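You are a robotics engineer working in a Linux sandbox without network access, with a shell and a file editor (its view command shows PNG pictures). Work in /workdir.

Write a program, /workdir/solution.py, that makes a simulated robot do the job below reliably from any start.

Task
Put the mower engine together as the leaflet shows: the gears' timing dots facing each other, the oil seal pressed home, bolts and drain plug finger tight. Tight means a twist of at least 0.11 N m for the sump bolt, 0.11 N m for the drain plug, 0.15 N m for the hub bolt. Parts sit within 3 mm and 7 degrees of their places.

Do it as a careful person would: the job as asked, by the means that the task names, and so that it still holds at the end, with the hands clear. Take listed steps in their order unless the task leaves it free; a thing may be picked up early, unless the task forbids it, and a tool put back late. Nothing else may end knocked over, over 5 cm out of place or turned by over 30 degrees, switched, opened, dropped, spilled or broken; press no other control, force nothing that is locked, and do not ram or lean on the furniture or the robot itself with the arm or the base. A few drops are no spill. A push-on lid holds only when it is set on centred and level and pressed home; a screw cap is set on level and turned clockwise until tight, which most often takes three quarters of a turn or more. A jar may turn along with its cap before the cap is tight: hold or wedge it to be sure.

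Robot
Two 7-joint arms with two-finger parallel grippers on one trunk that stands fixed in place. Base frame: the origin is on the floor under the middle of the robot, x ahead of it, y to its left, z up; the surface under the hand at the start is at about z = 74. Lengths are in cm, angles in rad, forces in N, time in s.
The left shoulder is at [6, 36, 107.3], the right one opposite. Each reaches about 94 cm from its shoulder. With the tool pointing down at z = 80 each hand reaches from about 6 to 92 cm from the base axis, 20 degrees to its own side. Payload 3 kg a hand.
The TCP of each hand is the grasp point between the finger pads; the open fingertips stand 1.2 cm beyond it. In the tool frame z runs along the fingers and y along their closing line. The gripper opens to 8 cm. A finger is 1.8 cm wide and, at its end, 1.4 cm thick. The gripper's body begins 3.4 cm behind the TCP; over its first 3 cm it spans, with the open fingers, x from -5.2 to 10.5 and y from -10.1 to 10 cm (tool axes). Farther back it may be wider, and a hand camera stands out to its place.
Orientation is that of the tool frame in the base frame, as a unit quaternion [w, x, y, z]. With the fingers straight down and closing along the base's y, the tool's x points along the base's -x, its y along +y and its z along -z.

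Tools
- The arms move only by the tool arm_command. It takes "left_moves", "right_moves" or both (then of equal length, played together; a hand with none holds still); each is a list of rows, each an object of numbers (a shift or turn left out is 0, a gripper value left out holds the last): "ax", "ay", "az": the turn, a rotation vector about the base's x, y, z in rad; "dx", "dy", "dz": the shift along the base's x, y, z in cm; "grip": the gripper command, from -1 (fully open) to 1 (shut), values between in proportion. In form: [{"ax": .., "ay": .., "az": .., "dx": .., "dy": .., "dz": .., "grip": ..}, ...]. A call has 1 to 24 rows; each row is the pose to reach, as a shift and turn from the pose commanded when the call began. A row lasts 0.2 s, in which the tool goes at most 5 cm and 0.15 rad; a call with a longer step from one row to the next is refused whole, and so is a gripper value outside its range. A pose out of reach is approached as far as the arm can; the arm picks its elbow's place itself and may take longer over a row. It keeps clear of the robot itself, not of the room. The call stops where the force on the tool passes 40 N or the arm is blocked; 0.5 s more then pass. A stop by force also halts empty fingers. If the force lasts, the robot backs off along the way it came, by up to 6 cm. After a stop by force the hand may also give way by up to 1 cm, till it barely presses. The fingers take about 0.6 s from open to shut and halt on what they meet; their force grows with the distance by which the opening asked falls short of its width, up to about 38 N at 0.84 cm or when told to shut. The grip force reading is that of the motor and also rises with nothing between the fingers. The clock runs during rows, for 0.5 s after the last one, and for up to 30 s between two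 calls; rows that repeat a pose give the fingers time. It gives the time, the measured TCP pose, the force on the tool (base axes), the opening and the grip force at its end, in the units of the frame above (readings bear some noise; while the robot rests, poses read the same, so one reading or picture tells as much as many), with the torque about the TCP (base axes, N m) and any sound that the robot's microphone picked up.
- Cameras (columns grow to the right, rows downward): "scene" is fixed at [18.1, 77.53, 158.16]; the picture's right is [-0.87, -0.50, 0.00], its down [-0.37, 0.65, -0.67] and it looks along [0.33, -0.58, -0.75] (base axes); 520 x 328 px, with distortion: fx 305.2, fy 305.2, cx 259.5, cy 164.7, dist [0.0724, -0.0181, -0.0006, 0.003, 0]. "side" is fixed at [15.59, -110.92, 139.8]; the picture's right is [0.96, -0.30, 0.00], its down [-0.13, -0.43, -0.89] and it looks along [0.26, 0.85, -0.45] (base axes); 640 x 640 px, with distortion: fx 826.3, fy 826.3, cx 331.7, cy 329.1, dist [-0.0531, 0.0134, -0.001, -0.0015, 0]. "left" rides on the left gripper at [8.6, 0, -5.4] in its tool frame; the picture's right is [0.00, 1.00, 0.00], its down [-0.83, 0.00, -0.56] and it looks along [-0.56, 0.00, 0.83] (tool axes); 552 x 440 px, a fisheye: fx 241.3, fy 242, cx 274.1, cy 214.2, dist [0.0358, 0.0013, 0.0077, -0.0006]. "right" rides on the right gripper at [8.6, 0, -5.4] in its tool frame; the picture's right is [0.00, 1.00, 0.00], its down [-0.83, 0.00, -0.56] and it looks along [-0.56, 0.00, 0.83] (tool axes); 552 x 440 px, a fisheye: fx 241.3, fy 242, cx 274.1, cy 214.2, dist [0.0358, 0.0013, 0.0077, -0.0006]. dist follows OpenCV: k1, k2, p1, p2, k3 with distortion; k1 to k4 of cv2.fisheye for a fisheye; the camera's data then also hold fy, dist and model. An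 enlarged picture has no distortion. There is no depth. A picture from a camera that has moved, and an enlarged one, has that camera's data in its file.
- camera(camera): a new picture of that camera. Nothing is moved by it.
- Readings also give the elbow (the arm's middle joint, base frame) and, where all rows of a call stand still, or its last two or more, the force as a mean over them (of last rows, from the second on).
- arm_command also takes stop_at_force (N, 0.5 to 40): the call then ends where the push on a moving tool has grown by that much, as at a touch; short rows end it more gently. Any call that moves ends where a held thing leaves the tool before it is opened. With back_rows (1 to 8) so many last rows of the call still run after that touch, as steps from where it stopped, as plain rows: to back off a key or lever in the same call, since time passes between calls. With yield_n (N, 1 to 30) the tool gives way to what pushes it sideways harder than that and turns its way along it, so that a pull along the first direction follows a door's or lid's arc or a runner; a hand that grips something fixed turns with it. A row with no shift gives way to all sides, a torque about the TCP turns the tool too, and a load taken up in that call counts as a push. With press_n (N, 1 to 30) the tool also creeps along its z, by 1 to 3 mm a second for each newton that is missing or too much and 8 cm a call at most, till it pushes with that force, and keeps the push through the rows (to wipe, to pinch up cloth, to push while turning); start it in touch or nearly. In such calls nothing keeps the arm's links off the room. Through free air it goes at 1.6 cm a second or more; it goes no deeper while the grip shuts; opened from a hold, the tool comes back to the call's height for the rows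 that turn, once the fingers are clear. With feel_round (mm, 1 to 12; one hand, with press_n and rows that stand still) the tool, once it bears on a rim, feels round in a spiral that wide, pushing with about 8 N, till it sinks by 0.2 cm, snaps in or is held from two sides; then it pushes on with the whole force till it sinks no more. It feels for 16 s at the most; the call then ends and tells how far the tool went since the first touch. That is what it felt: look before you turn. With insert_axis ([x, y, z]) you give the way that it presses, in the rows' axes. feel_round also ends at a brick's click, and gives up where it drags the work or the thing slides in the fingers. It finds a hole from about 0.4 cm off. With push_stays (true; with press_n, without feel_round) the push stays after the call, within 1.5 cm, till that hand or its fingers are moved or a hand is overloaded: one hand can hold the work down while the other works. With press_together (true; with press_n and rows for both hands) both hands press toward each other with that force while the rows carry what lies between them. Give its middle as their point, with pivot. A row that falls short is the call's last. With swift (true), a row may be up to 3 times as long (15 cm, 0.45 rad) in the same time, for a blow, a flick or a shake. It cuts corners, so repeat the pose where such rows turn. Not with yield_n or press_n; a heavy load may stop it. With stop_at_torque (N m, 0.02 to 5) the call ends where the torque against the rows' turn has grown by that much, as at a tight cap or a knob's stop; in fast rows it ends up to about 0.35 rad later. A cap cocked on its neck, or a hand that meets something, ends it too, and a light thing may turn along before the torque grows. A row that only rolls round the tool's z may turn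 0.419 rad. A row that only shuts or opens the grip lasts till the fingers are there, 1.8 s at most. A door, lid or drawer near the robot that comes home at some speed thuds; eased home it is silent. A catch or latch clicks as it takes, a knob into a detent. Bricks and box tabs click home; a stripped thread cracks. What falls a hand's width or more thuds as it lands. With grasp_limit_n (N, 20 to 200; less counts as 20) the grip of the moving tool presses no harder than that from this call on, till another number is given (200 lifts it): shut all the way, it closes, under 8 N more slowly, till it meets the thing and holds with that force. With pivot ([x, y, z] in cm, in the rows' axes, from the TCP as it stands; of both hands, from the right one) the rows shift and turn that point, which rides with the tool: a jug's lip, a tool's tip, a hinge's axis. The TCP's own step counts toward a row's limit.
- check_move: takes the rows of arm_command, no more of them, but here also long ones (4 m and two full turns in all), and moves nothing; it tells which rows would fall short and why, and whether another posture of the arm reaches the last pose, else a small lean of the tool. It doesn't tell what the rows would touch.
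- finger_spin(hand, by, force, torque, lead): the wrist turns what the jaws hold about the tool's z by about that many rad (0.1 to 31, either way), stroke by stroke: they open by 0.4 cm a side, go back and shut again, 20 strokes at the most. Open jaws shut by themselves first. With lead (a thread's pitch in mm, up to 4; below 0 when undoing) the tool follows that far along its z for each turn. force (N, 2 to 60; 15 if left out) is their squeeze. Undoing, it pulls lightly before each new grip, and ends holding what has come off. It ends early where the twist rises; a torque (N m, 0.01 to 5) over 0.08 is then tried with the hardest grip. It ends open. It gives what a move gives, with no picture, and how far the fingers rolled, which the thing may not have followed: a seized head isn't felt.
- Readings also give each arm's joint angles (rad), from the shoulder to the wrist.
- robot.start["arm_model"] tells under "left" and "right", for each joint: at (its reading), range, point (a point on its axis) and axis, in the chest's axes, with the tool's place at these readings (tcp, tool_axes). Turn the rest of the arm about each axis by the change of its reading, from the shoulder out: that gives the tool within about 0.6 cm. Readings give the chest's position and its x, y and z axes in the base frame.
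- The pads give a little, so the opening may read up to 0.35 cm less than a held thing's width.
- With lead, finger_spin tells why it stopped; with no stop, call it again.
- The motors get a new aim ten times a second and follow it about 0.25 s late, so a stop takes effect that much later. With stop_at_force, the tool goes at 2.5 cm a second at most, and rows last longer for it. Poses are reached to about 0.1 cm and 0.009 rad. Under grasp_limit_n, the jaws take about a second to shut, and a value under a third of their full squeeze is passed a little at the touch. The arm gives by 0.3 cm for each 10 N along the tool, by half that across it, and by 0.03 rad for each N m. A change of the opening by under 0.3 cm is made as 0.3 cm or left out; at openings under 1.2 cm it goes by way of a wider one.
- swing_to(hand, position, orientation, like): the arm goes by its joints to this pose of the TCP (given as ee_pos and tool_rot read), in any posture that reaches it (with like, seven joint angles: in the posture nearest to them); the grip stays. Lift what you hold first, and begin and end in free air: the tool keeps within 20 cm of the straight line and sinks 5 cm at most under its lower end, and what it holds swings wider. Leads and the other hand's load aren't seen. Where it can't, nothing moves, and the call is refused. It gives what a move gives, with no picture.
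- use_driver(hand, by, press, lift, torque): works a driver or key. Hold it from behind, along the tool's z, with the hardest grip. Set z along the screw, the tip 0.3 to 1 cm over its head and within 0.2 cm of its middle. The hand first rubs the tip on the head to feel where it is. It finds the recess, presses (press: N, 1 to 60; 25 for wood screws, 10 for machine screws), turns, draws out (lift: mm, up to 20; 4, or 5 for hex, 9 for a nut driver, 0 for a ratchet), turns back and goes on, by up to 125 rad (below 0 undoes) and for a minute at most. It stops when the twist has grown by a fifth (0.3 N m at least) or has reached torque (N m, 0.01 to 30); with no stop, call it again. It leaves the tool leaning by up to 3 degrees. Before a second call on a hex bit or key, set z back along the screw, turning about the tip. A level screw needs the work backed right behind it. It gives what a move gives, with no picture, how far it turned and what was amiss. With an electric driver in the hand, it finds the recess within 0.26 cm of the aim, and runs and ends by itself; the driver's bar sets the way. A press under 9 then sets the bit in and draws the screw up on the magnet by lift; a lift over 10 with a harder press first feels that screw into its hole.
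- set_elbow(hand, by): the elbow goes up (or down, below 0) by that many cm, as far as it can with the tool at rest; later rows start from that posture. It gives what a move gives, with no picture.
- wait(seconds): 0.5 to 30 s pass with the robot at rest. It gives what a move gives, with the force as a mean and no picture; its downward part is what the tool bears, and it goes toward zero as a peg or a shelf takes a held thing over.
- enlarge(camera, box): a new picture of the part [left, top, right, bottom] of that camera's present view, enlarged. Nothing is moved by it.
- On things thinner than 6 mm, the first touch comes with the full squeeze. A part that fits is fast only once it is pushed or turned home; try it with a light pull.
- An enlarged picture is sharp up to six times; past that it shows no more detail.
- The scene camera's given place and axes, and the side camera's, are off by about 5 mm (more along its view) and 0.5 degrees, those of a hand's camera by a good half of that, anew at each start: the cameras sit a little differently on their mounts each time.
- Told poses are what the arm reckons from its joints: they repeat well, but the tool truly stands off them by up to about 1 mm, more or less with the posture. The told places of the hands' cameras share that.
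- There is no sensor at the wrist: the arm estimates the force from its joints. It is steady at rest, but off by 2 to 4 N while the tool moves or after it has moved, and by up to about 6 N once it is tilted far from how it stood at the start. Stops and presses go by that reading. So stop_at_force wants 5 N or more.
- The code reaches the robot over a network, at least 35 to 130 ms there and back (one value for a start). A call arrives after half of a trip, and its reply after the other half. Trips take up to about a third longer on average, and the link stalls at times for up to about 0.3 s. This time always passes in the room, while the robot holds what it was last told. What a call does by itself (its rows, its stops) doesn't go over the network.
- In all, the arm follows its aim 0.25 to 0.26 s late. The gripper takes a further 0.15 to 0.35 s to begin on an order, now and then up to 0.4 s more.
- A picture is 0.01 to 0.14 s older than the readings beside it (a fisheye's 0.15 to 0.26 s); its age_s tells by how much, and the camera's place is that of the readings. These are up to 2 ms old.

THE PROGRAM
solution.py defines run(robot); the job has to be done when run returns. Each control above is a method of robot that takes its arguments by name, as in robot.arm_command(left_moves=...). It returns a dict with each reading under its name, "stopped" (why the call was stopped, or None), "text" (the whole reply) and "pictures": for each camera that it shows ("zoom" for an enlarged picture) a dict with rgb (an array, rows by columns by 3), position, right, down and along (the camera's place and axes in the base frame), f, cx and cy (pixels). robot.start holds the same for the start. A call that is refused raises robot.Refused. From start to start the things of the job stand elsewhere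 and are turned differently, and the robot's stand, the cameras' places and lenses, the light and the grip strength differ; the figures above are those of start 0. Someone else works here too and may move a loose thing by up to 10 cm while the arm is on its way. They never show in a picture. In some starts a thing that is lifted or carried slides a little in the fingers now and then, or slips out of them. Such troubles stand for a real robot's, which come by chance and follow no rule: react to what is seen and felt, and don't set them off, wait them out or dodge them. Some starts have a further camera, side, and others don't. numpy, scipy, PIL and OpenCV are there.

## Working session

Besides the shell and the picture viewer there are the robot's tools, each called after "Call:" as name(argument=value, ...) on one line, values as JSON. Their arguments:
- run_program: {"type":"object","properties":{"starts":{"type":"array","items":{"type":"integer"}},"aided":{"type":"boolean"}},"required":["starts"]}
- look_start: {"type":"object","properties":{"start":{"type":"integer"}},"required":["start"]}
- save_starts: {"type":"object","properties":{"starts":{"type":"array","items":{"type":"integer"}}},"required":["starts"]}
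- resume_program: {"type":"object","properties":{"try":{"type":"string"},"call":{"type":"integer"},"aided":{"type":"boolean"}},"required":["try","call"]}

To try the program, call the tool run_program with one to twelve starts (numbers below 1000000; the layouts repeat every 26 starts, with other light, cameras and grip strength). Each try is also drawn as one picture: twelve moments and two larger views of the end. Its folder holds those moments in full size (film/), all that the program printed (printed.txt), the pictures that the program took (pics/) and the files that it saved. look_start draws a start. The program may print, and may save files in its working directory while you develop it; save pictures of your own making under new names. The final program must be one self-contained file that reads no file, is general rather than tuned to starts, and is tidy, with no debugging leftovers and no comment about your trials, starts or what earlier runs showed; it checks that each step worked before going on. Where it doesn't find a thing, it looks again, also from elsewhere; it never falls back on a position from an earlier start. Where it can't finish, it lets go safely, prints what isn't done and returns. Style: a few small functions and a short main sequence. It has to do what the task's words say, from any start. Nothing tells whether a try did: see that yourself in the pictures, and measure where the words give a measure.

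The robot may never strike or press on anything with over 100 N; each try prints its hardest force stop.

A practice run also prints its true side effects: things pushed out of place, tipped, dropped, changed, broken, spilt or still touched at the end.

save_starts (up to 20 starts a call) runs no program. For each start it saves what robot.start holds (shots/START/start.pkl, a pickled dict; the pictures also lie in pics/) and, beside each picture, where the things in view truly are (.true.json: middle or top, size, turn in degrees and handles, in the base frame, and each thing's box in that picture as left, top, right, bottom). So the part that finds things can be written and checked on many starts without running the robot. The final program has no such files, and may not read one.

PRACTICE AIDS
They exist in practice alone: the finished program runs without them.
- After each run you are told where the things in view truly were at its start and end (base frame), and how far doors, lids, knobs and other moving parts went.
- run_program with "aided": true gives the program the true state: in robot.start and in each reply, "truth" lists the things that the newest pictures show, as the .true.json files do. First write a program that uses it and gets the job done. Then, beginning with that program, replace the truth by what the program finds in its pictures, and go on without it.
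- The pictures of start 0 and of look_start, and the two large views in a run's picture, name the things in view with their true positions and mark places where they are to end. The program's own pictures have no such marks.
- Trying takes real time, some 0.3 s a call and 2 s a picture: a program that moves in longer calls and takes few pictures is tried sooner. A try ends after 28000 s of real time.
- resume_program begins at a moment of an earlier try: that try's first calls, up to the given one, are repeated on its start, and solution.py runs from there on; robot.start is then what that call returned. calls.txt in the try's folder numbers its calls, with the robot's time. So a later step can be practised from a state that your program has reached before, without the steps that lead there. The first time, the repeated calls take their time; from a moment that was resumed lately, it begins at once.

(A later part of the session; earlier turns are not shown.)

```bash
cd /workdir && cat src/a_geometry.py src/b_models.py
```

```text
"""Assemble the mower engine in the order of its leaflet.

Every part is a small model made of upright prisms. The models are fitted to the edges in the hand
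cameras' pictures, and the same prisms keep the hands clear of the bench. Lengths are in cm.
"""
import collections
import functools
import itertools
import math

import cv2
import numpy as np
from scipy.spatial.transform import Rotation

inv = np.linalg.inv
norm = np.linalg.norm
rad = math.radians
X, Y, Z = np.eye(3)


# ------------------------------------------------------------------------------------- geometry

def turn(vector):
    return Rotation.from_rotvec(vector).as_matrix()


def pose(place=(0, 0, 0), axes=np.eye(3)):
    frame = np.eye(4)
    frame[:3, :3], frame[:3, 3] = axes, place
    return frame


def flat(x, y, z=0., yaw=0.):
    return pose((x, y, z), turn(yaw * Z))


def shifted(frame, shift):
    return pose(frame[:3, 3] + shift, frame[:3, :3])


def turned(frame, vector, centre):
    """The frame turned by a rotation vector about a point."""
    rotation = turn(vector)
    return pose(centre + rotation @ (frame[:3, 3] - centre), rotation @ frame[:3, :3])


def carry(frame, points):
    return np.asarray(points) @ frame[:3, :3].T + frame[:3, 3]


def rotation_between(start, end):
    return Rotation.from_matrix(end[:3, :3] @ start[:3, :3].T).as_rotvec()


def heading(vector):
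    return math.atan2(vector[1], vector[0])


def wrap(angle, period=2 * math.pi):
    return (angle + period / 2) % period - period / 2


def unit(vectors):
    return vectors / (norm(vectors, axis=-1, keepdims=True) + 1e-12)


def tilt_of(frame):
    return math.acos(np.clip(frame[2, 2], -1, 1))


def laid(frame):
    """The frame of a lying thing, rolled so that its y axis is level."""
    axis, side = frame[:3, 2], unit(np.cross(Z, frame[:3, 2]))
    return pose(frame[:3, 3], np.c_[np.cross(side, axis), side, axis])


def grid(*ranges):
    return np.array(list(itertools.product(*ranges)), float)


def hull(circles, steps):
    angles = (np.arange(steps) + .5) * 2 * math.pi / steps
    ring = np.c_[np.cos(angles), np.sin(angles)]
    points = (circles[:, None, :2] + circles[:, None, 2:] * ring).reshape(-1, 2)
    return cv2.convexHull(points.astype('f4'))[:, 0].astype(float)


class Prism:
    """An upright solid over the hull of circles (x, y, r); with a wall thickness it is hollow."""

    def __init__(self, circles, low, high, wall=None, seen='top bottom side'):
        self.circles = np.array(circles, float).reshape(-1, 3)
        self.low, self.high, self.wall, self.seen = low, high, wall, seen
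        corners = hull(self.circles, 24)
        sides = np.roll(corners, -1, 0) - corners
        self.normals = unit(np.c_[sides[:, 1], -sides[:, 0]])
        self.offsets = (self.circles[:, :2] @ self.normals.T + self.circles[:, 2:]).max(0)
        self.middle = (corners.min(0) + corners.max(0)) / 2
        self.radius = norm(corners - self.middle, axis=1).max()

    def beside(self, points):
        """Level distance from the outer outline."""
        if len(self.circles) == 1:
            return norm(points[..., :2] - self.circles[0, :2], axis=-1) - self.circles[0, 2]
        return (points[..., :2] @ self.normals.T - self.offsets).max(-1)

    def distance(self, points):
        side = self.beside(points)
        if self.wall:
            side = np.maximum(side, -side - self.wall)
        end = np.maximum(points[..., 2] - self.high, self.low - points[..., 2])
        return np.hypot(np.maximum(side, 0), np.maximum(end, 0)) + np.minimum(np.maximum(side, end), 0)

    def hides(self, points, eye, skin=.025):
        ray = eye - points
        planes = np.r_[np.c_[self.normals, 0 * self.offsets], [Z, -Z]]
        room = np.r_[self.offsets, self.high, -self.low] - skin - points @ planes.T
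        rate = ray @ planes.T + 1e-12
        enter = np.where(rate < 0, room / rate, 0).max(1, initial=0)
        leave = np.where(rate > 0, room / rate, 1).min(1, initial=1)
        hidden = enter < leave
        if self.wall:
            ends = points + np.stack([enter, leave])[..., None] * ray
            hidden &= self.beside(ends).max(0) > skin - self.wall
        return hidden

    def outlines(self, spacing):
        """Points along the outer and the inner outline, with normals that point into the air."""
        for inset, sign in ((0, 1), (self.wall, -1))[:2 if self.wall else 1]:
            corners = hull(self.circles - [0, 0, inset], 96)
            corners = np.r_[corners, corners[:1]]
            length = np.r_[0, np.cumsum(norm(np.diff(corners, axis=0), axis=1))]
            count = max(16, int(length[-1] / spacing))
            at = (np.arange(count) + .5) * length[-1] / count
            point, ahead, behind = (np.c_[np.interp(at + d, length, corners[:, 0]),
                                          np.interp(at + d, length, corners[:, 1]), 0 * at] for d in (0, .02, -.02))
            yield point, sign * np.cross(unit(ahead - behind), Z)


class Gear(Prism):
    """A toothed disc; flank lists (radius, half width) from a tooth's root to its tip."""

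    def __init__(self, count, first, flank, low, high):
        super().__init__([(0, 0, flank[-1][0] - .1)], low, high, seen='top')
        self.count, self.first, self.flank = count, first, np.array(flank)

    def outlines(self, spacing):
        side = np.c_[self.flank, 0 * self.flank[:, 0]]
        side = np.r_[side * [1, -1, 1], side[::-1]]
        point, normal = (side[1:] + side[:-1]) / 2, np.cross(unit(side[1:] - side[:-1]), Z)
        turns = turn((self.first + np.arange(self.count) * 2 * math.pi / self.count)[:, None] * Z)
        yield (point @ turns.mT).reshape(-1, 3), (normal @ turns.mT).reshape(-1, 3)


def disc(radius, low, high, bore=0, at=(0, 0), **options):
    return Prism([(*at, radius)], low, high, radius - bore if bore else None, **options)


def box(x0, x1, y0, y1, low, high, **options):
    return Prism([(x, y, 0) for x in (x0, x1) for y in (y0, y1)], low, high, **options)


def hexagon(width, low, high, at=(0, 0), **options):
    corners = [(at[0] + width / 3 ** .5 * math.sin(a), at[1] + width / 3 ** .5 * math.cos(a), 0)
               for a in np.arange(6) * math.pi / 3]
    return Prism(corners, low, high, **options)


class Model:
    """A union of prisms, with the edges that a camera can see on it."""

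    def __init__(self, prisms, spacing=.15):
        self.prisms, self.spacing = prisms, spacing
        self.height = max(prism.high for prism in prisms)
        self.radius = max(norm(prism.middle) + prism.radius for prism in prisms)

    def distance(self, points):
        return np.min([prism.distance(points) for prism in self.prisms], 0)

    def bare(self, points, owner):
        return np.all([(prism is owner) | (prism.distance(points) > 0) for prism in self.prisms], 0)

    def hides(self, points, eye):
        return np.any([prism.hides(points, eye) for prism in self.prisms], 0)

    def creases(self):
        found = [np.zeros((0, 9))]
        for prism in self.prisms:
            for point, normal in prism.outlines(self.spacing):
                for name, z, inward in (('top', prism.high, -Z), ('bottom', prism.low, Z)):
                    if name in prism.seen:
                        edge = point + z * Z
                        bare = self.bare(edge + .03 * (normal + inward), prism)
                        found.append(np.c_[edge, np.cross(Z, normal), edge - .1 * normal][bare])
        return np.concatenate(found)

    def edges(self, eye):
        """Rows of (point, tangent, a spot on the material beside it) that are visible from eye."""
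        found = [self.creases]
        for prism in self.prisms:
            x, y, radius = prism.circles[0]
            away = math.hypot(eye[0] - x, eye[1] - y)
            if 'side' in prism.seen and len(prism.circles) == 1 and away > 1.5 * radius:
                heights = np.arange(prism.low + self.spacing / 2, prism.high, self.spacing)
                for sign in (-1, 1):
                    angle = heading((eye[0] - x, eye[1] - y)) + sign * math.acos(radius / away)
                    normal = np.array([math.cos(angle), math.sin(angle), 0])
                    edge = np.array([x, y, 0]) + radius * normal + heights[:, None] * Z
                    bare = self.bare(edge + .03 * normal, prism)
                    found.append(np.c_[edge, np.tile(Z, (len(edge), 1)), edge - .15 * normal][bare])
        found = np.concatenate(found)
        return found[~self.hides(found[:, :3], eye)]

    def on_side(self):
        """The pose in which a round thing lies on a floor, with its axis towards x."""
        profile = np.array([(z, prism.radius) for prism in self.prisms for z in (prism.low, prism.high)])
        spine = np.arange(.02, self.height, .04)
        weight = np.max([prism.radius ** 2 * (prism.low < spine) * (spine < prism.high) for prism in self.prisms], 0)
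        tilts = np.radians(np.arange(40, 140, .5))
        drops = (np.outer(np.sin(tilts), profile[:, 1]) - np.outer(np.cos(tilts), profile[:, 0])).max(1)
        k = np.argmin(drops + np.cos(tilts) * np.average(spine, weights=weight) + 9 * (abs(tilts - math.pi / 2) > .6))
        return pose(drops[k] * Z, turn(tilts[k] * Y))

    def skin(self, spacing):
        """Points spread over the outer surface."""
        found = []
        for prism in self.prisms:
            rim = next(prism.outlines(spacing))[0]
            rim = np.r_[rim, np.c_[prism.circles[:, :2], 0 * prism.circles[:, 2]]]
            heights = np.linspace(prism.low, prism.high, 2 + int((prism.high - prism.low) / spacing))
            found += [rim + z * Z for z in heights]
            axis = np.arange(-prism.radius, prism.radius, spacing)
            lid = np.array([(*(prism.middle + (x, y)), 0) for x in axis for y in axis])
            found += [lid[prism.beside(lid) < 0] + z * Z for z in (prism.low, prism.high)]
        return np.concatenate(found)


# --------------------------------------------------------------------------------------- models
# The bench frame has its origin on the bench top under the crankshaft; the cylinder points along x.

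BOLT_HOLES = [(-8.03, -4.90), (4.50, 8.965), (4.29, -4.81), (-6.30, 7.866)]
DOWEL_HOLES = [(-1.924, -6.307), (-.872, 11.05)]
CAM, GOVERNOR, STRAINER, DRAIN = (0, 5.4), (-5.01, 4.04), (-5.39, -2.40), (-2.98, 5.79)


def wall(grown=0.):
    return [(*at, radius + grown) for at, radius in
            (((0, 0), 5.79), (CAM, 5.08), (GOVERNOR, 3.18), (STRAINER, 2.98))]


def ears(holes, radius, high, bore):
    return [disc(radius, 0, high, bore, at, seen='top') for at in holes]


PLATE = box(-10.18, 8.37, -8.38, 12.77, 0, .6, seen='')
CRANK = [disc(1.25, 7, 13.9, seen='side'), disc(1.1, 13.9, 18., seen='side'), disc(.96, 18., 18.15, .61, seen='top')]
CASE = Model([Prism(wall(), 0, 8, .78, seen='top'), *ears(BOLT_HOLES, .985, 8, .435), *ears(DOWEL_HOLES, .985, 8, .53),
              *CRANK, PLATE, disc(4, 0, 6.25, seen=''), disc(1.5, 0, 7, seen=''),
              disc(1.44, 0, 7.22, 1.17, STRAINER, seen='top'), disc(.8, 0, 7, at=GOVERNOR, seen=''),
              disc(.35, 7, 10, at=GOVERNOR, seen='side'),
              box(5.6, 8.5, -3, 3, 0, 7, seen=''), box(8.3, 12.3, -4, 4, 0, 7.6, seen=''),
              *(disc(.55, 0, 1.1, at=(x, y), seen='') for x in (-9.48, 7.67) for y in (-7.68, 12.07))], .25)
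RACKS = Model([box(-7.7, -4.2, -39.2, -19.4, 0, 4.75), box(-15.2, -11.7, -35.4, -27.3, 0, 1.35),
               box(-1.2, 2.3, -16.2, -12.4, 0, 3.), box(7, 10.6, 29.4, 33, 0, 2.1),
               box(4.8, 5.9, -36.8, -16.8, 0, 1.2), box(11.1, 12.2, -36.8, -16.8, 0, 1.2),
               box(5.9, 11.1, -27.6, -26, 0, .4), disc(1.7, 0, 1.4, at=(-13.5, -21.3)),
               disc(1.2, 0, 2.2, at=(-13.5, -21.3))], .4)


def flange_bolt(tip, radius, length, flange, head, top):
    return Model([disc(tip, 0, .24, seen='bottom'), disc(radius, .24, length, seen='side bottom'),
                  disc(flange, length, length + .18, seen='top bottom'),
                  hexagon(head, length + .18, top, seen='top')], .08)


MODELS = {
    'crank gear': Model([Gear(18, rad(10), [(1.577, .164), (1.8, .134), (1.98, .06)], 0, 1.2),
                         disc(1.554, 1.2, 2.19, 1.267, seen='top side')]),
    'camshaft': Model([disc(.7, 0, 4.7, seen=''), disc(1.3, 1.6, 4.7, seen=''),
                       Gear(36, rad(5), [(3.33, .174), (3.6, .132), (3.767, .048)], 4.7, 5.8),
                       disc(.72, 5.8, 7.85, seen='top side'), disc(.525, 7.85, 8, seen='top')], .1),
    'strainer': Model([disc(.92, 0, .08, seen=''), disc(1, .08, 2.92), disc(.92, 2.92, 3, seen='top')], .1),
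    'governor gear': Model([Gear(16, 0, [(1.377, .152), (1.6, .119), (1.773, .057)], 0, 1.17),
                            disc(.796, 1.17, 2.05, .374)], .1),
    'washer': Model([disc(1.9, 0, .3, 1.28)]),
    'spool': Model([disc(1, 0, .23), disc(.65, .23, 1.31), disc(.55, 1.31, 1.41, seen='top')], .1),
    'dowel': Model([disc(.35, 0, .15, seen=''), disc(.5, .15, 2.25), disc(.35, 2.25, 2.4, seen='top')], .08),
    'gasket': Model([Prism(wall(.04), 0, .12, .87, seen='top'), *ears(BOLT_HOLES, 1.02, .12, .43),
                     *ears(DOWEL_HOLES, 1.02, .12, .5)], .25),
    'cover': Model([Prism(wall(-.4), 0, 2.96, seen='top'), Prism(wall(), 0, 1.06, seen=''),
                    *ears(BOLT_HOLES, .985, 2.96, .453), *ears(DOWEL_HOLES, .985, 1.06, .537),
                    disc(2.18, 2.96, 5.28, 1.77, seen='top side'), disc(1.9, 2.96, 4.65, 1.27, seen='top'),
                    disc(1.08, 2.96, 3.46, .65, DRAIN, seen='top')], .2),
    'sump bolt': flange_bolt(.26, .385, 4.2, .84, 1.25, 5.19),
    'drain plug': Model([disc(.6, 0, 1.2, seen='side bottom'), disc(1.14, 1.2, 1.37, seen='top bottom'),
                         hexagon(1.68, 1.37, 2.15, seen='top')], .1),
    'seal': Model([disc(1.69, 0, .76, 1.275)]),
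    'pulley': Model([disc(2.4, 0, .15, 1.125, seen='bottom'), disc(1.6, .15, 1.65, 1.125, seen=''),
                     disc(2.4, 1.65, 1.8, 1.125, seen='top')]),
    'hub': Model([disc(1.6, 0, 2.45, 1.125, seen='bottom side'), disc(2.6, 2.45, 3.12, .53),
                  disc(2.52, 3.12, 3.2, .62, seen='top')]),
    'hub bolt': flange_bolt(.35, .48, 2.4, 1.1, 1.65, 3.5),
}

HAND_BODY = [box(-2.1, 2.1, -10.1, 10.1, -5, -3.4), box(-2.6, 2.6, -10.1, 10.1, -7, -5),
             box(-3.15, 3.15, -10.1, 10.1, -10.5, -7), box(-5.25, -2, -1.7, 1.7, -8.2, -4.4)]
HAND_REAR = [box(8.3, 10.9, -1.3, 1.3, -6, -4.8), box(7.5, 10.9, -1.3, 1.3, -8.4, -6), box(3, 7.5, -.8, .8, -9.8, -7.),
             disc(4.4, -16, -10.5), box(-3, 3, -8.5, -2, -14.5, -10.7)]
BODY_SKIN = Model(HAND_BODY + HAND_REAR).skin(.9)


def fingers(opening):
    steps = ((0, 1.4, -.6, 1.2), (.3, 2.1, -1.5, -.6), (.8, 2.7, -3.4, -1.5))
    return [box(-.9, .9, side * (opening / 2 + inner), side * (opening / 2 + outer), low, high)
            for side in (-1, 1) for inner, outer, low, high in steps]
```

```bash
cd /workdir && cat src/c_vision.py src/d_arms.py
```

```text
# --------------------------------------------------------------------------------------- vision

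class View:
    """One picture with its camera; mount is the correction of the camera's told place."""

    def __init__(self, picture, mount, screens=()):
        self.lens, self.rgb, self.screens = picture, picture.get('rgb'), list(screens)
        u, _, v = np.linalg.svd(np.c_[picture['right'], picture['down'], picture['along']])
        self.told = pose(picture['position'], u @ v)
        self.set_mount(mount)

    def set_mount(self, mount):
        self.mount = np.array(mount, float)
        self.frame = self.told @ pose(mount[:3], turn(mount[3:]))
        self.eye = self.frame[:3, 3]

    def pixels(self, points):
        x, y, z = np.moveaxis((points - self.eye) @ self.frame[:3, :3], -1, 0)
        if self.lens.get('model') == 'fisheye':
            off = np.hypot(x, y) + 1e-9
            angle = np.arctan2(off, z)
            gain = angle * np.polyval([*self.lens['dist'][::-1], 1], angle ** 2) / off
        else:
            gain = 1 / np.maximum(z, .1)
        return np.stack([self.lens['f'] * gain * x + self.lens['cx'],
                         self.lens.get('fy', self.lens['f']) * gain * y + self.lens['cy']], -1)

    def scale(self, point):
        """Pixels per cm at a point."""
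        return self.lens['f'] / max(2., (point - self.eye) @ self.frame[:3, 2])

    def covers(self, pixels, border=3):
        return ((pixels > border) & (pixels < np.array(self.rgb.shape[1::-1]) - 1 - border)).all(-1)

    def sees(self, points, screens=()):
        clear = self.covers(self.pixels(points))
        for model, frame in (*self.screens, *screens):
            back = inv(frame)
            clear[clear] = ~model.hides(carry(back, points[clear]), carry(back, self.eye))
        return clear

    def tones(self):
        return cv2.GaussianBlur(np.sqrt(self.rgb.astype('f4') + 4), (0, 0), 1.1)

    def reddened(self):
        """The same view with only its redness as tones."""
        view = View(self.lens, self.mount, self.screens)
        view.tones = np.maximum(self.tones[..., :1] - self.tones[..., 1:2], -.3).repeat(3, -1)
        return view

    def sample(self, pixels):
        grid = pixels.astype('f4').reshape(len(pixels), -1, 2)
        return cv2.remap(self.tones, grid, None, cv2.INTER_LINEAR, borderMode=cv2.BORDER_REPLICATE).reshape(
            *pixels.shape[:-1], 3)

    def slopes(self):
        return [cv2.Sobel(self.tones, -1, *order, scale=1 / 8) for order in ((1, 0), (0, 1))]

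    def grain(self):
        """The slope of the tones that noise alone gives."""
        return max(.02, float(np.percentile(norm(self.slopes[0][::3, ::3], axis=-1), 45)))

    def edge_maps(self):
        """How clearly each pixel lies on an edge, for eight directions of the edge's normal."""
        dx, dy = self.slopes
        xx, xy, yy = ((a * b).sum(-1) for a, b in ((dx, dx), (dx, dy), (dy, dy)))
        across = [np.sqrt(np.maximum(0, xx * math.cos(a) ** 2 + xy * math.sin(2 * a) + yy * math.sin(a) ** 2))
                  for a in np.arange(8) * math.pi / 8]
        excess = np.stack([across[k] - 1.5 * across[k - 4] for k in range(8)], -1) - 1.5 * self.grain
        return (255 * np.tanh(np.maximum(excess, 0) / (.05 + 2 * self.grain))).astype('u1')

    def model_edges(self, model, frame, screens):
        """The visible edge points of a model, their pixel normals and spots on its material."""
        edges = model.edges(carry(inv(frame), self.eye))
        edges = edges[self.sees(carry(frame, edges[:, :3]), screens)]
        points = carry(frame, edges[:, :3])
        along = self.pixels(carry(frame, edges[:, :3] + .01 * edges[:, 3:6])) - self.pixels(points)
        return points, unit(along[:, ::-1] * [1, -1]), carry(frame, edges[:, 6:])

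    def match(self, pixels, normals, reach):
        """For each pixel, how far along its normal the likeliest edge lies, and whether there is one."""
        steps = np.arange(-math.ceil(reach) - 2, math.ceil(reach) + 3.)
        profile = self.sample(pixels[:, None] + normals[:, None] * steps[:, None])
        slope, steps = norm(profile[:, 2:] - profile[:, :-2], axis=-1) / 2, steps[2:-2]
        before, here, after = slope[:, :-2], slope[:, 1:-1], slope[:, 2:]
        peak = (here >= before) & (here > after) & (here > .02 + 2.5 * self.grain)
        best = np.argmax(peak * np.sqrt(here) * np.exp(-1.2 * (steps / reach) ** 2), 1)
        rows = np.arange(len(pixels)), best
        fraction = (before - after)[rows] / np.minimum(2 * (before - 2 * here + after)[rows], -1e-6)
        return steps[best] + np.clip(fraction, -.5, .5), peak[rows]


def search(model, views, frames, shifts, step, screens=()):
    """Edge scores of the model, for each of the frames under each of the shifts."""
    scores, counts = np.zeros((2, len(frames), len(shifts)))
    for view in views:
        width = 1 + 2 * int(.6 * step * view.scale(frames[0][:3, 3]))
        maps = cv2.dilate(view.edge_maps, cv2.getStructuringElement(cv2.MORPH_ELLIPSE, (width, width)))
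        for k, frame in enumerate(frames):
            points, normals, _ = view.model_edges(model, frame, screens)
            some = slice(None, None, 1 + len(points) // 160)
            pixels = view.pixels(points[some] + shifts[:, None])
            inside = view.covers(pixels)
            u, v = np.moveaxis((pixels + .5).astype(int) * inside[..., None], -1, 0)
            way = np.round(np.arctan2(normals[some, 1], normals[some, 0]) * 8 / math.pi).astype(int) % 8
            scores[k] += (maps[v, u, way] * inside).sum(1) / 255
            counts[k] += inside.sum(1)
    return scores / np.maximum(counts, 1 + .6 * counts.max())


def likeliest(model, views, frames, shifts, step, screens=(), pull=.05):
    """The best of the searched poses; pull is what a cm of shift costs."""
    scores = search(model, views, frames, shifts, step, screens) - pull * norm(shifts, axis=1)
    k, j = np.unravel_index(scores.argmax(), scores.shape)
    return shifted(frames[k], shifts[j])


def refine(model, views, frame, slack, reach=.3, screens=(), axes=np.eye(3), centre=(0, 0, 0)):
    """Fit a model's pose to the pictures' edges; returns the pose and the share of edges that fit.

    slack is the spread of shift and turn (about centre) along the given axes. Six more numbers
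    set the cameras' mount free as well.
    """
    slack = np.r_[slack, np.zeros(12 - len(slack))]
    free, mount, middle = np.flatnonzero(slack), views[0].mount, carry(frame, centre)

    def state(x):
        for view in views if slack[6:].any() else ():
            view.set_mount(mount + x[6:])
        return shifted(turned(frame, axes @ x[3:6], middle), axes @ x[:3])

    x, share = np.zeros(12), 0.
    for spread in np.geomspace(reach, .05, 3 + int(reach / .1)).tolist() + [.05]:
        now, pairs, total = state(x), [], 0
        for view in views:
            points, normals, _ = view.model_edges(model, now, screens)
            total += len(points)
            if len(points):
                width, pixels = max(2., spread * view.scale(middle)), view.pixels(points)
                offset, found = view.match(pixels, normals, width)
                goals = (pixels * normals).sum(1) + offset
                pairs.append((view, carry(inv(now), points[found]), normals[found], goals[found], .3 * width))

        def misses(x):
            now = state(x)
            return np.concatenate([((view.pixels(carry(now, points)) * normals).sum(1) - goals) / sigma
                                   for view, points, normals, goals, sigma in pairs])

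        if sum(len(pair[1]) for pair in pairs) < 12:
            return frame, 0.
        miss, prior = misses(x), x[free] / slack[free]
        rates = np.array([(misses(x + 1e-3 * slack * (np.arange(12) == k)) - miss) / 1e-3 for k in free]).T
        step = np.zeros(len(free))
        for _ in range(6):
            weighted = rates.T * .3 / (1 + (miss + rates @ step) ** 2) ** 1.5
            step = -np.linalg.solve(weighted @ rates + np.eye(len(free)), weighted @ miss + prior)
        x[free] += step * slack[free]
        share = np.exp(-(miss + rates @ step) ** 2 / 8).sum() / total
    return state(x), share


# ----------------------------------------------------------------------------------------- arms

DOWN = pose(axes=np.diag([-1., 1., -1.]))


class Trouble(Exception):
    """A step went wrong; the text says how."""


class Arm:
    """The kinematics of one arm, for many postures at once."""

    def __init__(self, start, name):
        model, chest = start['arm_model'][name], pose(start['chest position'], np.array(start['chest axes']).T)
        self.zero, self.range = np.array(model['at']), np.array(model['range'])
        self.points, self.axes = carry(chest, model['point']), unit(np.array(model['axis']) @ chest[:3, :3].T)
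        self.tool = chest @ pose(model['tcp'], np.array(model['tool_axes']).T)
        self.shoulder = self.points[0]

    def forward(self, joints):
        frames = np.tile(np.eye(4), (len(joints), 1, 1))
        points, axes = np.zeros((2, len(joints), 7, 3))
        for k in range(7):
            axes[:, k] = frames[:, :3, :3] @ self.axes[k]
            points[:, k] = frames[:, :3, :3] @ self.points[k] + frames[:, :3, 3]
            frames[:, :3, 3] -= points[:, k]
            frames[:, :3] = turn(axes[:, k] * (joints[:, k] - self.zero[k])[:, None]) @ frames[:, :3]
            frames[:, :3, 3] += points[:, k]
        return frames @ self.tool, points, axes

    def solve(self, goals, joints, rounds=30):
        """Postures for the goals from the given ones, and their strain (inf where none is found)."""
        low, high = (self.range + [.1, -.1]).T
        for step in range(rounds + 1):
            tools, points, axes = self.forward(joints)
            error = np.c_[(goals[:, :3, 3] - tools[:, :3, 3]) / 30,
                          Rotation.from_matrix(goals[:, :3, :3] @ tools[:, :3, :3].mT).as_rotvec()]
            pinch = np.maximum(0, low + .4 - joints) - np.maximum(0, joints - high + .4)
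            if step == rounds:
                strain = 4 * (pinch ** 2).sum(1) + .3 * joints[:, 2] ** 2 + .1 * joints[:, 4] ** 2
                return joints, np.where((norm(error, axis=1) < .004) & (joints[:, 3] > .55), strain, np.inf)
            rates = np.concatenate([np.cross(axes, tools[:, None, :3, 3] - points) / 30, axes], 2).mT
            ease = (pinch - joints * [0, 0, .15, 0, .05, 0, 0]) * (step < rounds - 8)
            rest = error - (rates @ ease[..., None])[..., 0]
            change = ease + (rates.mT @ np.linalg.solve(rates @ rates.mT + 1e-3 * np.eye(6), rest[..., None]))[..., 0]
            joints = np.clip(joints + change / np.maximum(1, 2.5 * abs(change).max(1, keepdims=True)), low, high)

    def postures(self, goals):
        """The easiest posture for each goal, and its strain."""
        seeds = np.tile([0, .3, 0, 1.7, 0, 1.2, 0], (3, len(goals), 1))
        seeds[..., 0] = np.arctan2(*(goals[:, 1::-1, 3] - self.shoulder[1::-1]).T) * self.axes[0, 2]
        seeds[..., 6] = np.array([-2.7, -.8, 1.1])[:, None]
        joints, strain = self.solve(np.tile(goals, (3, 1, 1)), seeds.reshape(-1, 7))
        best = strain.reshape(3, -1).argmin(0) * len(goals) + np.arange(len(goals))
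        return joints[best], strain[best]

    def balls(self, joints):
        """Centres of balls of about 5.5 cm radius that fill the forearm and the wrist."""
        _, points, axes = self.forward(joints)
        elbow, wrist, across = points[:, 3], points[:, 4], axes[:, 5]
        return np.stack([wrist + share * (elbow - wrist) + side * across
                         for share in (0, .2, .4) for side in (-7, 0, 7)], 1)


class Hand:
    """One arm with its gripper and camera."""

    def __init__(self, robot, name, readings):
        self.robot, self.name, self.readings = robot, name, readings
        self.arm, self.mount = Arm(robot.start, name), np.zeros(6)
        self.lens = {key: value for key, value in robot.start['pictures'][name].items() if key != 'rgb'}
        self.size = np.array(robot.start['pictures'][name]['rgb'].shape[1::-1])
        self.camera, self.aim = inv(self.tool) @ View(self.lens, self.mount).told, self.tool

    def call(self, control, **arguments):
        reply = getattr(self.robot, control)(**arguments)
        self.readings.update(reply)
        return reply

    def reading(self, name):
        return np.array(self.readings[f'{self.name}_{name}'])

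    @property
    def tool(self):
        return pose(self.reading('ee_pos'), Rotation.from_quat(np.roll(self.reading('tool_rot'), -1)).as_matrix())

    @property
    def opening(self):
        return float(self.reading('opening'))

    def note_aim(self, aim, reply):
        """Keep track of the commanded pose; after a stop it is the measured one."""
        near = norm((aim - self.tool)[:3, 3]) < .3 and norm(rotation_between(aim, self.tool)) < .03
        self.aim = aim if near and not reply['stopped'] else self.tool
        return not reply['stopped']

    def send(self, steps, grip=None, **options):
        """Play rows of shift and turn; returns whether nothing stopped them."""
        rows = [dict(zip(('dx', 'dy', 'dz', 'ax', 'ay', 'az'), map(float, step))) for step in steps]
        if grip is not None:
            for row, opening in zip(rows, np.broadcast_to(grip, len(rows))):
                row['grip'] = float(np.clip(1 - opening / 4, -1, 1))
        reply = self.call('arm_command', **{self.name + '_moves': rows}, **options)
        aim = shifted(turned(self.aim, steps[-1][3:], self.aim[:3, 3]), steps[-1][:3])
        return self.note_aim(self.tool if 'press_n' in options else aim, reply)

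    def grip(self, opening, **options):
        self.send(np.zeros((2, 6)), opening, **options)

    def move(self, goal, guard=None, stride=3., **options):
        """Go straight to a pose; a guard stops at that force. Returns whether nothing stopped it."""
        way = np.r_[goal[:3, 3] - self.aim[:3, 3], rotation_between(self.aim, goal)]
        count = math.ceil(max(norm(way[:3]) / stride, norm(way[3:]) / .12, 1))
        if guard:
            options['stop_at_force'] = guard
        for done in range(0, count, 22):
            shares = np.minimum(np.arange(1, min(22, count - done) + 3), min(22, count - done)) / count
            if not self.send(shares[:, None] * way, **options):
                return False
        return True

    def creep(self, goal, guard=10., stride=1.):
        """A guarded move that goes on as long as it gains ground. Returns the distance still to go."""
        left = math.inf
        for _ in range(6):
            free = self.move(goal, guard, stride)
            before, left = left, norm(goal[:3, 3] - self.tool[:3, 3])
            if free or left < .05 or left > before - .08:
                break
        return left

    def press(self, force, rows=12):
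        """Push straight down, giving way to the sides; the push stays on afterwards."""
        self.send(np.zeros((rows, 6)), press_n=force, yield_n=2, insert_axis=[0, 0, -1])

    def stroke(self, start, opening, angle, torque):
        """Let go, roll back to the start pose, grip and roll clockwise; returns whether the torque ended it."""
        back = rotation_between(self.aim, start) @ self.aim[:3, 2]
        roll, rest = np.r_[0, 0, 0, self.aim[:3, 2]], np.r_[(start - self.aim)[:3, 3], rotation_between(self.aim, start)]
        rows = [0 * roll, *np.outer(np.linspace(0, back, math.ceil(abs(back) / .41) + 1)[1:], roll), rest, rest]
        if not self.send(rows, [opening] * (len(rows) - 1) + [0], grasp_limit_n=200):
            raise Trouble('the hand met something as it turned')
        rows = np.outer(np.linspace(0, angle, math.ceil(angle / .41) + 1)[1:], np.r_[0, 0, 0, self.aim[:3, 2]])
        return not self.send(rows, stop_at_torque=torque)

    def swing(self, goal, joints):
        turn_to = np.roll(Rotation.from_matrix(goal[:3, :3]).as_quat(), 1)
        reply = self.call('swing_to', hand=self.name, position=goal[:3, 3].tolist(), orientation=turn_to.tolist(),
                          like=joints.tolist())
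        return self.note_aim(goal, reply)

    def view_from(self, tool):
        """What the camera would see from a pose of the tool; it has no picture."""
        camera = tool @ self.camera
        axes = dict(zip(('right', 'down', 'along', 'position'), camera[:3].T))
        return View({**self.lens, **axes}, self.mount, [(Model(HAND_BODY + fingers(self.opening)), tool)])

    def look(self, points=None):
        """An enlarged picture that takes in the points, or else the whole picture."""
        aim = self.view_from(self.tool)
        if points is None:
            return View(self.robot.camera(camera=self.name)['pictures'][self.name], self.mount, aim.screens)
        pixels = aim.pixels(points)
        pixels = np.clip(pixels, 20, (self.size[0] - 20, self.lens['cy'] + 135))
        half = np.clip(np.ptp(pixels, axis=0).max() / 2, 46, 170)
        middle = np.clip((pixels.min(0) + pixels.max(0)) / 2, half, self.size - half)
        frame = np.r_[middle - half, middle + half].astype(int).tolist()
        return View(self.robot.enlarge(camera=self.name, box=frame)['pictures']['zoom'], self.mount, aim.screens)
```

```bash
cd /workdir && cat src/e_planning.py
```

```text
# ------------------------------------------------------------------------------------- planning

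CRUISE = 34
Fit = collections.namedtuple('Fit', 'seats mouth tips width drop spins', defaults=(24,))
FITS = {  # where a part sits and first meets the engine; how it is gripped, and how far it may slide down by itself
    'crank gear': Fit([(0, 0, 7)], 18.15, 1.28, 3.1, 6, 1),
    'camshaft': Fit([(*CAM, 2.4)], 4.1, 6.2, 1.44, .3, 1),
    'strainer': Fit([(*STRAINER, 5.8)], 7.22, 1.9, 2, .3),
    'governor gear': Fit([(*GOVERNOR, 7)], 10, 1.3, 1.6, .6, 16),
    'washer': Fit([(0, 0, 9.2)], 18.15, .05, 3.8, 6),
    'spool': Fit([(*GOVERNOR, 9.05)], 10, .45, 1.3, .4),
    'dowel': Fit([(*at, 6.8) for at in DOWEL_HOLES], 8, 1.45, 1, .2),
    'gasket': Fit([(0, 0, 8)], 9.2, -.7, .87, .95, 1),
    'cover': Fit([(0, 0, 8.12)], 16.6, 3.5, 4.36, .3, 1),
    'sump bolt': Fit([(*at, 7.72) for at in BOLT_HOLES], 11.1, 4.5, 1.25, 2.2),
    'drain plug': Fit([(*DRAIN, 11.2)], 11.6, 1.45, 1.7, .2, 6),
    'seal': Fit([(0, 0, 18.1)], 18.15, .05, 3.38, .2),
    'pulley': Fit([(0, 0, 13.9)], 18.15, .6, 4.8, 1),
    'hub': Fit([(0, 0, 15.7)], 18.15, 1.9, 5.2, .3),
    'hub bolt': Fit([(0, 0, 18)], 18.9, 2.55, 1.55, .4),
}
THREADED = ('sump bolt', 'drain plug', 'hub bolt')
GASKET_GRIPS, COVER_WEIGHT = [(-7.88, .3), (-7.86, 1.2), (5.07, 2.5)], (-1.6, 2.4, 0)
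Grasps = collections.namedtuple('Grasps', 'tools cost width opening')
Plan = collections.namedtuple('Plan', 'cost hand grasp width opening fetch_joints seat seat_joints')


class Thing:
    """A part, a fixture or an unknown obstacle, and where it is."""

    def __init__(self, kind, frame, model=None):
        self.kind, self.frame, self.model = kind, frame, model or MODELS[kind]
        self.seated = False

    @property
    def place(self):
        return self.frame[:3, 3]

    @property
    def lying(self):
        return tilt_of(self.frame) > .6

    @property
    def round(self):
        return FITS[self.kind].spins == 24 and self.kind not in THREADED

    def rolls(self, frame):
        """The frame with each turn that a hexagon head may have."""
        return frame @ spins(60)[range(-5, 5) if self.kind in THREADED else [0]]

    def blocks(self):
        """Upright prisms from the floor up that cover the thing."""
        lean = math.sin(tilt_of(self.frame))
        for prism in self.model.prisms:
            ends = carry(self.frame, [(x, y, z) for x, y, _ in prism.circles for z in (prism.low, prism.high)])
            radii = np.repeat(prism.circles[:, 2], 2) + .1 * isinstance(prism, Gear)
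            circles = np.c_[ends[:, :2], radii][::1 if lean > .1 else 2]
            yield Prism(circles, 0, (ends[:, 2] + lean * radii).max(), None if lean > .1 else prism.wall)

    def corners(self, margin):
        """Points round the thing, to aim a picture at."""
        middles = carry(self.frame, [(x, y, z) for prism in self.model.prisms for x, y, _ in prism.circles
                                     for z in (prism.low, prism.high)])
        radii = np.array([r for prism in self.model.prisms for r in prism.circles[:, 2] for _ in range(2)])
        ways = np.r_[np.eye(3), -np.eye(3)] @ self.frame[:3, :3].T
        reach = radii[:, None] * [1, 1, 0, 1, 1, 0] + margin
        return (middles[:, None] + reach[..., None] * ways).reshape(-1, 3)


@functools.cache
def hand_skin(opening):
    """Points on the hand, each with the room that it needs."""
    pads = Model(fingers(opening)).skin(.35)
    return np.r_[np.c_[pads, np.where(pads[:, 2] > -1, .03, .12)], np.c_[BODY_SKIN, np.full(len(BODY_SKIN), .3)]]


def sides(blocks, points, reach):
    """For each block near the points: the block, which points, and their level distance from it."""
    low, high = points.min(0) - reach, points.max(0) + reach
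    for block in blocks:
        if block.high > low[2] and (abs(np.clip(block.middle, low[:2], high[:2]) - block.middle) < block.radius).all():
            near = np.flatnonzero(points[:, 2] < block.high + reach)
            near = near[(abs(points[near, :2] - block.middle) < block.radius + reach).all(1)]
            side = block.beside(points[near])
            yield block, near, np.maximum(side, -side - block.wall) if block.wall else side


def crowding(blocks, points, room):
    """A cost for each set of points: it grows as they near the blocks, and is inf where one lacks its room."""
    count, size = points.shape[:2]
    points, cost = points.reshape(-1, 3), np.zeros(count)
    for block, near, side in sides(blocks, points, 2 + room.max()):
        above, gaps = points[near, 2] - block.high, np.full(count, 9.)
        np.minimum.at(gaps, near // size, np.hypot(np.maximum(side, 0), np.maximum(above, 0)) - room[near % size])
        cost += np.where(gaps < 0, np.inf, np.exp(-abs(gaps) / .4))
    return cost


def lift_needed(blocks, points, room):
    """How far each set of points has to rise for every point to have its room above the blocks."""
    count, size = points.shape[:2]
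    points, lift = points.reshape(-1, 3), np.zeros(count)
    for block, near, side in sides(blocks, points, room.max()):
        need = room[near % size]
        np.maximum.at(lift, near // size, (side < need) * (block.high + need - points[near, 2]))
    return lift


def spread(tools, points):
    return points[:, :3] @ tools[:, :3, :3].mT + tools[:, None, :3, 3]


def raised(frames, lifts):
    frames = frames.copy()
    frames[..., 2, 3] += lifts
    return frames


def spins(count):
    return np.array([flat(0, 0, 0, k * 2 * math.pi / count) for k in range(count)])


def upright_grasp(tips, tilt):
    """The tool over the z axis, leaning about its closing line, with its lowest corner at a height."""
    low, aside = 1.2 * math.cos(tilt) + .9 * abs(math.sin(tilt)), 1.2 * abs(math.sin(tilt)) - .9 * math.cos(tilt)
    return pose((math.copysign(max(aside, 0), tilt), 0, tips + low), turn(tilt * Y)) @ DOWN


def standing_grasps(thing):
    fit = FITS[thing.kind]
    for tilt in np.radians([0, 15, -15, 30, -30, 40, -40, 50, -50]):
        grasp = upright_grasp(fit.tips, tilt)
        if thing.kind == 'gasket':
            tools = np.array([flat(*at, 0, side * math.pi / 2) @ grasp for at in GASKET_GRIPS for side in (-1, 1)])
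        else:
            tools = spins(6 if thing.kind == 'drain plug' else 24) @ grasp
        sag = .6 * abs(tools[:, :3, 1] @ np.cross(COVER_WEIGHT, Z)) * (thing.kind == 'cover')
        yield Grasps(tools, 2 * abs(tilt) + sag, fit.width, fit.width + .9)


def lying_grasps(thing, floor):
    """Grasps of a bolt, by its shank or its head, that leave its tip free."""
    shank, flange = thing.model.prisms[1:3]
    local = inv(flat(*thing.place[:2], floor + .08, heading(thing.frame[:3, 2]))) @ thing.frame
    crest, face = carry(local, (0, 0, flange.low))[0] - flange.radius * local[2, 2], carry(local, (0, 0, flange.high))
    for lean in np.radians([50, 40, 30, 15, 0]):
        grasps = upright_grasp(0, lean) @ spins(2)
        corner = carry(grasps[0], (-.9, 0, 1.2))[0]
        if shank.high > 4:
            x = crest - .2 - corner - (2 * flange.radius - .2) * math.tan(lean)
            yield Grasps(inv(local) @ flat(x, 0) @ grasps, 2 * abs(lean - .4), 2 * shank.radius, 2 * shank.radius + .9)
        if lean:
            x, z = face[0] + .1 + 1.8 * math.cos(lean) - corner, max(0, face[2] - 1.8 * math.sin(lean))
            width = FITS[thing.kind].width
            yield Grasps(inv(local) @ flat(x, 0, z) @ grasps, 1.5 + 2 * abs(lean - .6), width, width + .9)


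def rough_grasps(thing, floor):
    """Grasps from all sides of a lying thing, good enough to shift it."""
    skin, length = carry(thing.frame, thing.model.skin(.2)), thing.model.height
    ways = np.r_[grid([.2, .5, .8, 1, 1.2], range(-45, 46, 15), range(-45, 46, 15), [0, 180]),
                 grid([.5], [90], range(-40, 41, 20), [0, 180])]
    share, (skew, lean, flip) = ways[:, 0], np.radians(ways[:, 1:]).T
    tools = np.array([flat(*carry(thing.frame, length * at * Z)[:2], floor + .08, heading(thing.frame[:3, 2]) + yaw)
                      @ upright_grasp(0, tilt) for at, yaw, tilt in zip(share, skew + flip, lean)])
    x, y, z = np.moveaxis(spread(inv(tools), skin), -1, 0)
    between = (abs(x) < 1.05) & (z < 1.35)
    low, high = np.where(between, y, 9).min(1), np.where(between, y, -9).max(1)
    tools[:, :3, 3] += tools[:, :3, 1] * ((low + high) / 2)[:, None]
    openings = np.ceil((high - low + .55) / .3) * .3
    covered = ((abs(x) < .8) & (z < 1.1) & (z > -.6)).sum(1)
    costs = 3 * abs(np.sin(2 * skew)) + abs(lean) + 2 * abs(share - .5) + 60 / (covered + 1)
    for opening in np.unique(openings[(covered > 15) & (openings < 8)]):
        some = (covered > 15) & (openings == opening)
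        yield Grasps(inv(thing.frame) @ tools[some], costs[some], None, opening)


class Scene:
    """What is known of the bench, and the hands that work on it."""

    def __init__(self, hands, bench):
        self.hands, self.bench, self.level = hands, bench, bench[2, 3]
        self.case = Thing('case', bench, CASE)
        self.things = [self.case, Thing('racks', bench, RACKS)]
        self.bare = grid(range(-14, 30, 2), range(-42, 46, 2)) + bench[:2, 3]

    def blocks(self, but=None):
        top = box(-200, 200, -200, 200, 0, self.level)
        return [top, *(block for thing in self.things if thing is not but for block in thing.blocks())]

    def screens(self, but=None):
        return [(thing.model, thing.frame) for thing in self.things if thing is not but]

    def floor(self, point):
        """The height of what a loose thing at this point rests on."""
        return self.level + PLATE.high * (PLATE.beside(carry(inv(self.bench), point)) < .3)

    def reach(self, hand, tools, costs, blocks):
        """Adds the arm's strain to the costs of tool poses; gives the postures at cruising height too."""
        costs, joints, open_ones = costs.copy(), np.zeros((len(tools), 7)), np.flatnonzero(np.isfinite(costs))
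        if len(open_ones):
            tools = tools[open_ones]
            low, strain = hand.arm.postures(tools)
            halfway, between = hand.arm.solve(raised(tools, self.level + 14 - tools[:, 2, 3]), low, 12)
            joints[open_ones], above = hand.arm.solve(raised(tools, self.level + CRUISE - tools[:, 2, 3]), halfway, 20)
            balls = hand.arm.balls(low)
            costs[open_ones] += strain + (between + above) / 2 + crowding(blocks, balls, np.full(balls.shape[1], 6.))
        return costs, joints

    def releases(self, tools, fit, blocks):
        """The lowest free tool poses above these, and their costs."""
        skin = hand_skin(fit.width + .5)
        lifts = lift_needed(blocks, spread(tools, skin), skin[:, 3] + .1)
        tools = raised(tools, lifts)
        cost = crowding(blocks, spread(tools, skin), skin[:, 3]) + .3 * lifts + 3 * np.maximum(0, -tools[:, 2, 0] - .3)
        return tools, np.where(lifts > fit.drop, np.inf, cost)

    def fetches(self, thing, anyhow=False):
        """For each hand and each set of grasps: what they cost, and the postures above them."""
        blocks = self.blocks(thing if thing.lying else None)
        floor = self.floor(thing.place)
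        families = (rough_grasps if anyhow else lying_grasps)(thing, floor) if thing.lying else standing_grasps(thing)
        for grasps in families:
            tools, skin = thing.frame @ grasps.tools, hand_skin(grasps.opening)
            crowd = grasps.cost + crowding(blocks, spread(tools, skin), skin[:, 3])
            for hand in self.hands:
                yield hand, grasps, *self.reach(hand, tools, crowd, blocks)

    def plan(self, thing, seat):
        """The best way for one hand to bring a thing to a seat, or None."""
        fit, blocks, best = FITS[thing.kind], self.blocks(thing), Plan(np.inf, *[None] * 7)
        for hand, grasps, fetch, joints in self.fetches(thing):
            if fetch.min() < best.cost:
                count = len(fetch) if fit.spins == 1 else 2 if thing.lying else 1
                some = np.repeat([k for k in fetch.argsort()[:count] if fetch[k] < best.cost], fit.spins)
                tools = seat @ np.tile(spins(fit.spins), (len(some) // fit.spins, 1, 1)) @ grasps.tools[some]
                tools, cost = self.releases(tools, fit, blocks)
                cost, end_joints = self.reach(hand, tools, cost + fetch[some], blocks)
                k = cost.argmin()
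                if cost[k] < best.cost:
                    grasp = grasps.tools[some[k]]
                    best = Plan(cost[k], hand, grasp, *grasps[2:], joints[some[k]], tools[k] @ inv(grasp), end_joints[k])
        return best if best.hand else None

    def plan_upright(self, tips, opening, sweep=0):
        """The best hand, pose and posture with the fingertips at a point and room to turn clockwise by sweep."""
        tools, skin, blocks = pose(tips + 1.2 * Z) @ spins(36) @ DOWN, hand_skin(opening), self.blocks()
        crowd, options = crowding(blocks, spread(tools, skin), skin[:, 3]), []
        windows = (np.arange(36)[:, None] - np.arange(-1, math.ceil(sweep / rad(10)) + 1)) % 36
        for hand in self.hands:
            costs, joints = self.reach(hand, tools, crowd, blocks)
            jumps = abs(np.diff(joints[windows], axis=1)).max((1, 2)) > .6
            costs = np.where(jumps, np.inf, costs[windows].max(1) + costs[windows].mean(1))
            k = costs.argmin()
            options.append((costs[k] + .3 * (abs(hand.tool[1, 3]) > 55), hand, tools[k], joints[k]))
        cost, *way = min(options, key=lambda option: option[0])
        if cost == np.inf:
            raise Trouble('no hand gets there')
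        return way

    def clearings(self, thing):
        """Spots of bare bench top, the roomiest and handiest first."""
        spots = np.c_[self.bare, np.full(len(self.bare), self.level)]
        room = np.min([block.beside(spots) + 4 * (block.high < self.level + 4) for block in self.blocks(thing)[1:]], 0)
        worth = 2 * np.minimum(room, thing.model.radius + 11) - .08 * norm(spots - thing.place, axis=1)
        worth -= .15 * abs(spots[:, 0] - 52) + .1 * abs(spots[:, 1])
        chosen = []
        for spot in spots[np.argsort(-worth)]:
            if len(chosen) < 5 and all(norm(spot - other) > 9 for other in chosen):
                chosen.append(spot)
        return chosen

    def plan_shift(self, thing, seat, skip=0):
        """A way to set a thing down at a place from where it can be brought to its seat, or None."""
        options = sorted(((cost, hand, grasps.tools[k], *grasps[2:], joints[k])
                          for hand, grasps, costs, joints in self.fetches(thing, True)
                          for k, cost in enumerate(costs) if cost == costs.min() < np.inf), key=lambda way: way[0])
        start, blocks = thing.frame, self.blocks(thing)
        foot = pose((*carry(start, thing.model.height / 2 * Z)[:2], self.floor(thing.place)))
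        for cost, hand, grasp, width, opening, joints in (options * (skip + 1))[skip:skip + 3]:
            for spot in self.clearings(thing):
                frames, skin = pose(spot) @ spins(12) @ inv(foot) @ start, hand_skin(opening + .5)
                tools = frames @ grasp
                costs, ends = self.reach(hand, tools, crowding(blocks, spread(tools, skin), skin[:, 3]), blocks)
                for k in np.argsort(costs + abs(ends - joints).max(1) / 4)[:min(3, np.isfinite(costs).sum())]:
                    thing.frame = frames[k]
                    onward, thing.frame = self.plan(thing, seat), start
                    if onward:
                        return Plan(cost + onward.cost, hand, grasp, width, opening, joints, frames[k], ends[k])
        return None
```

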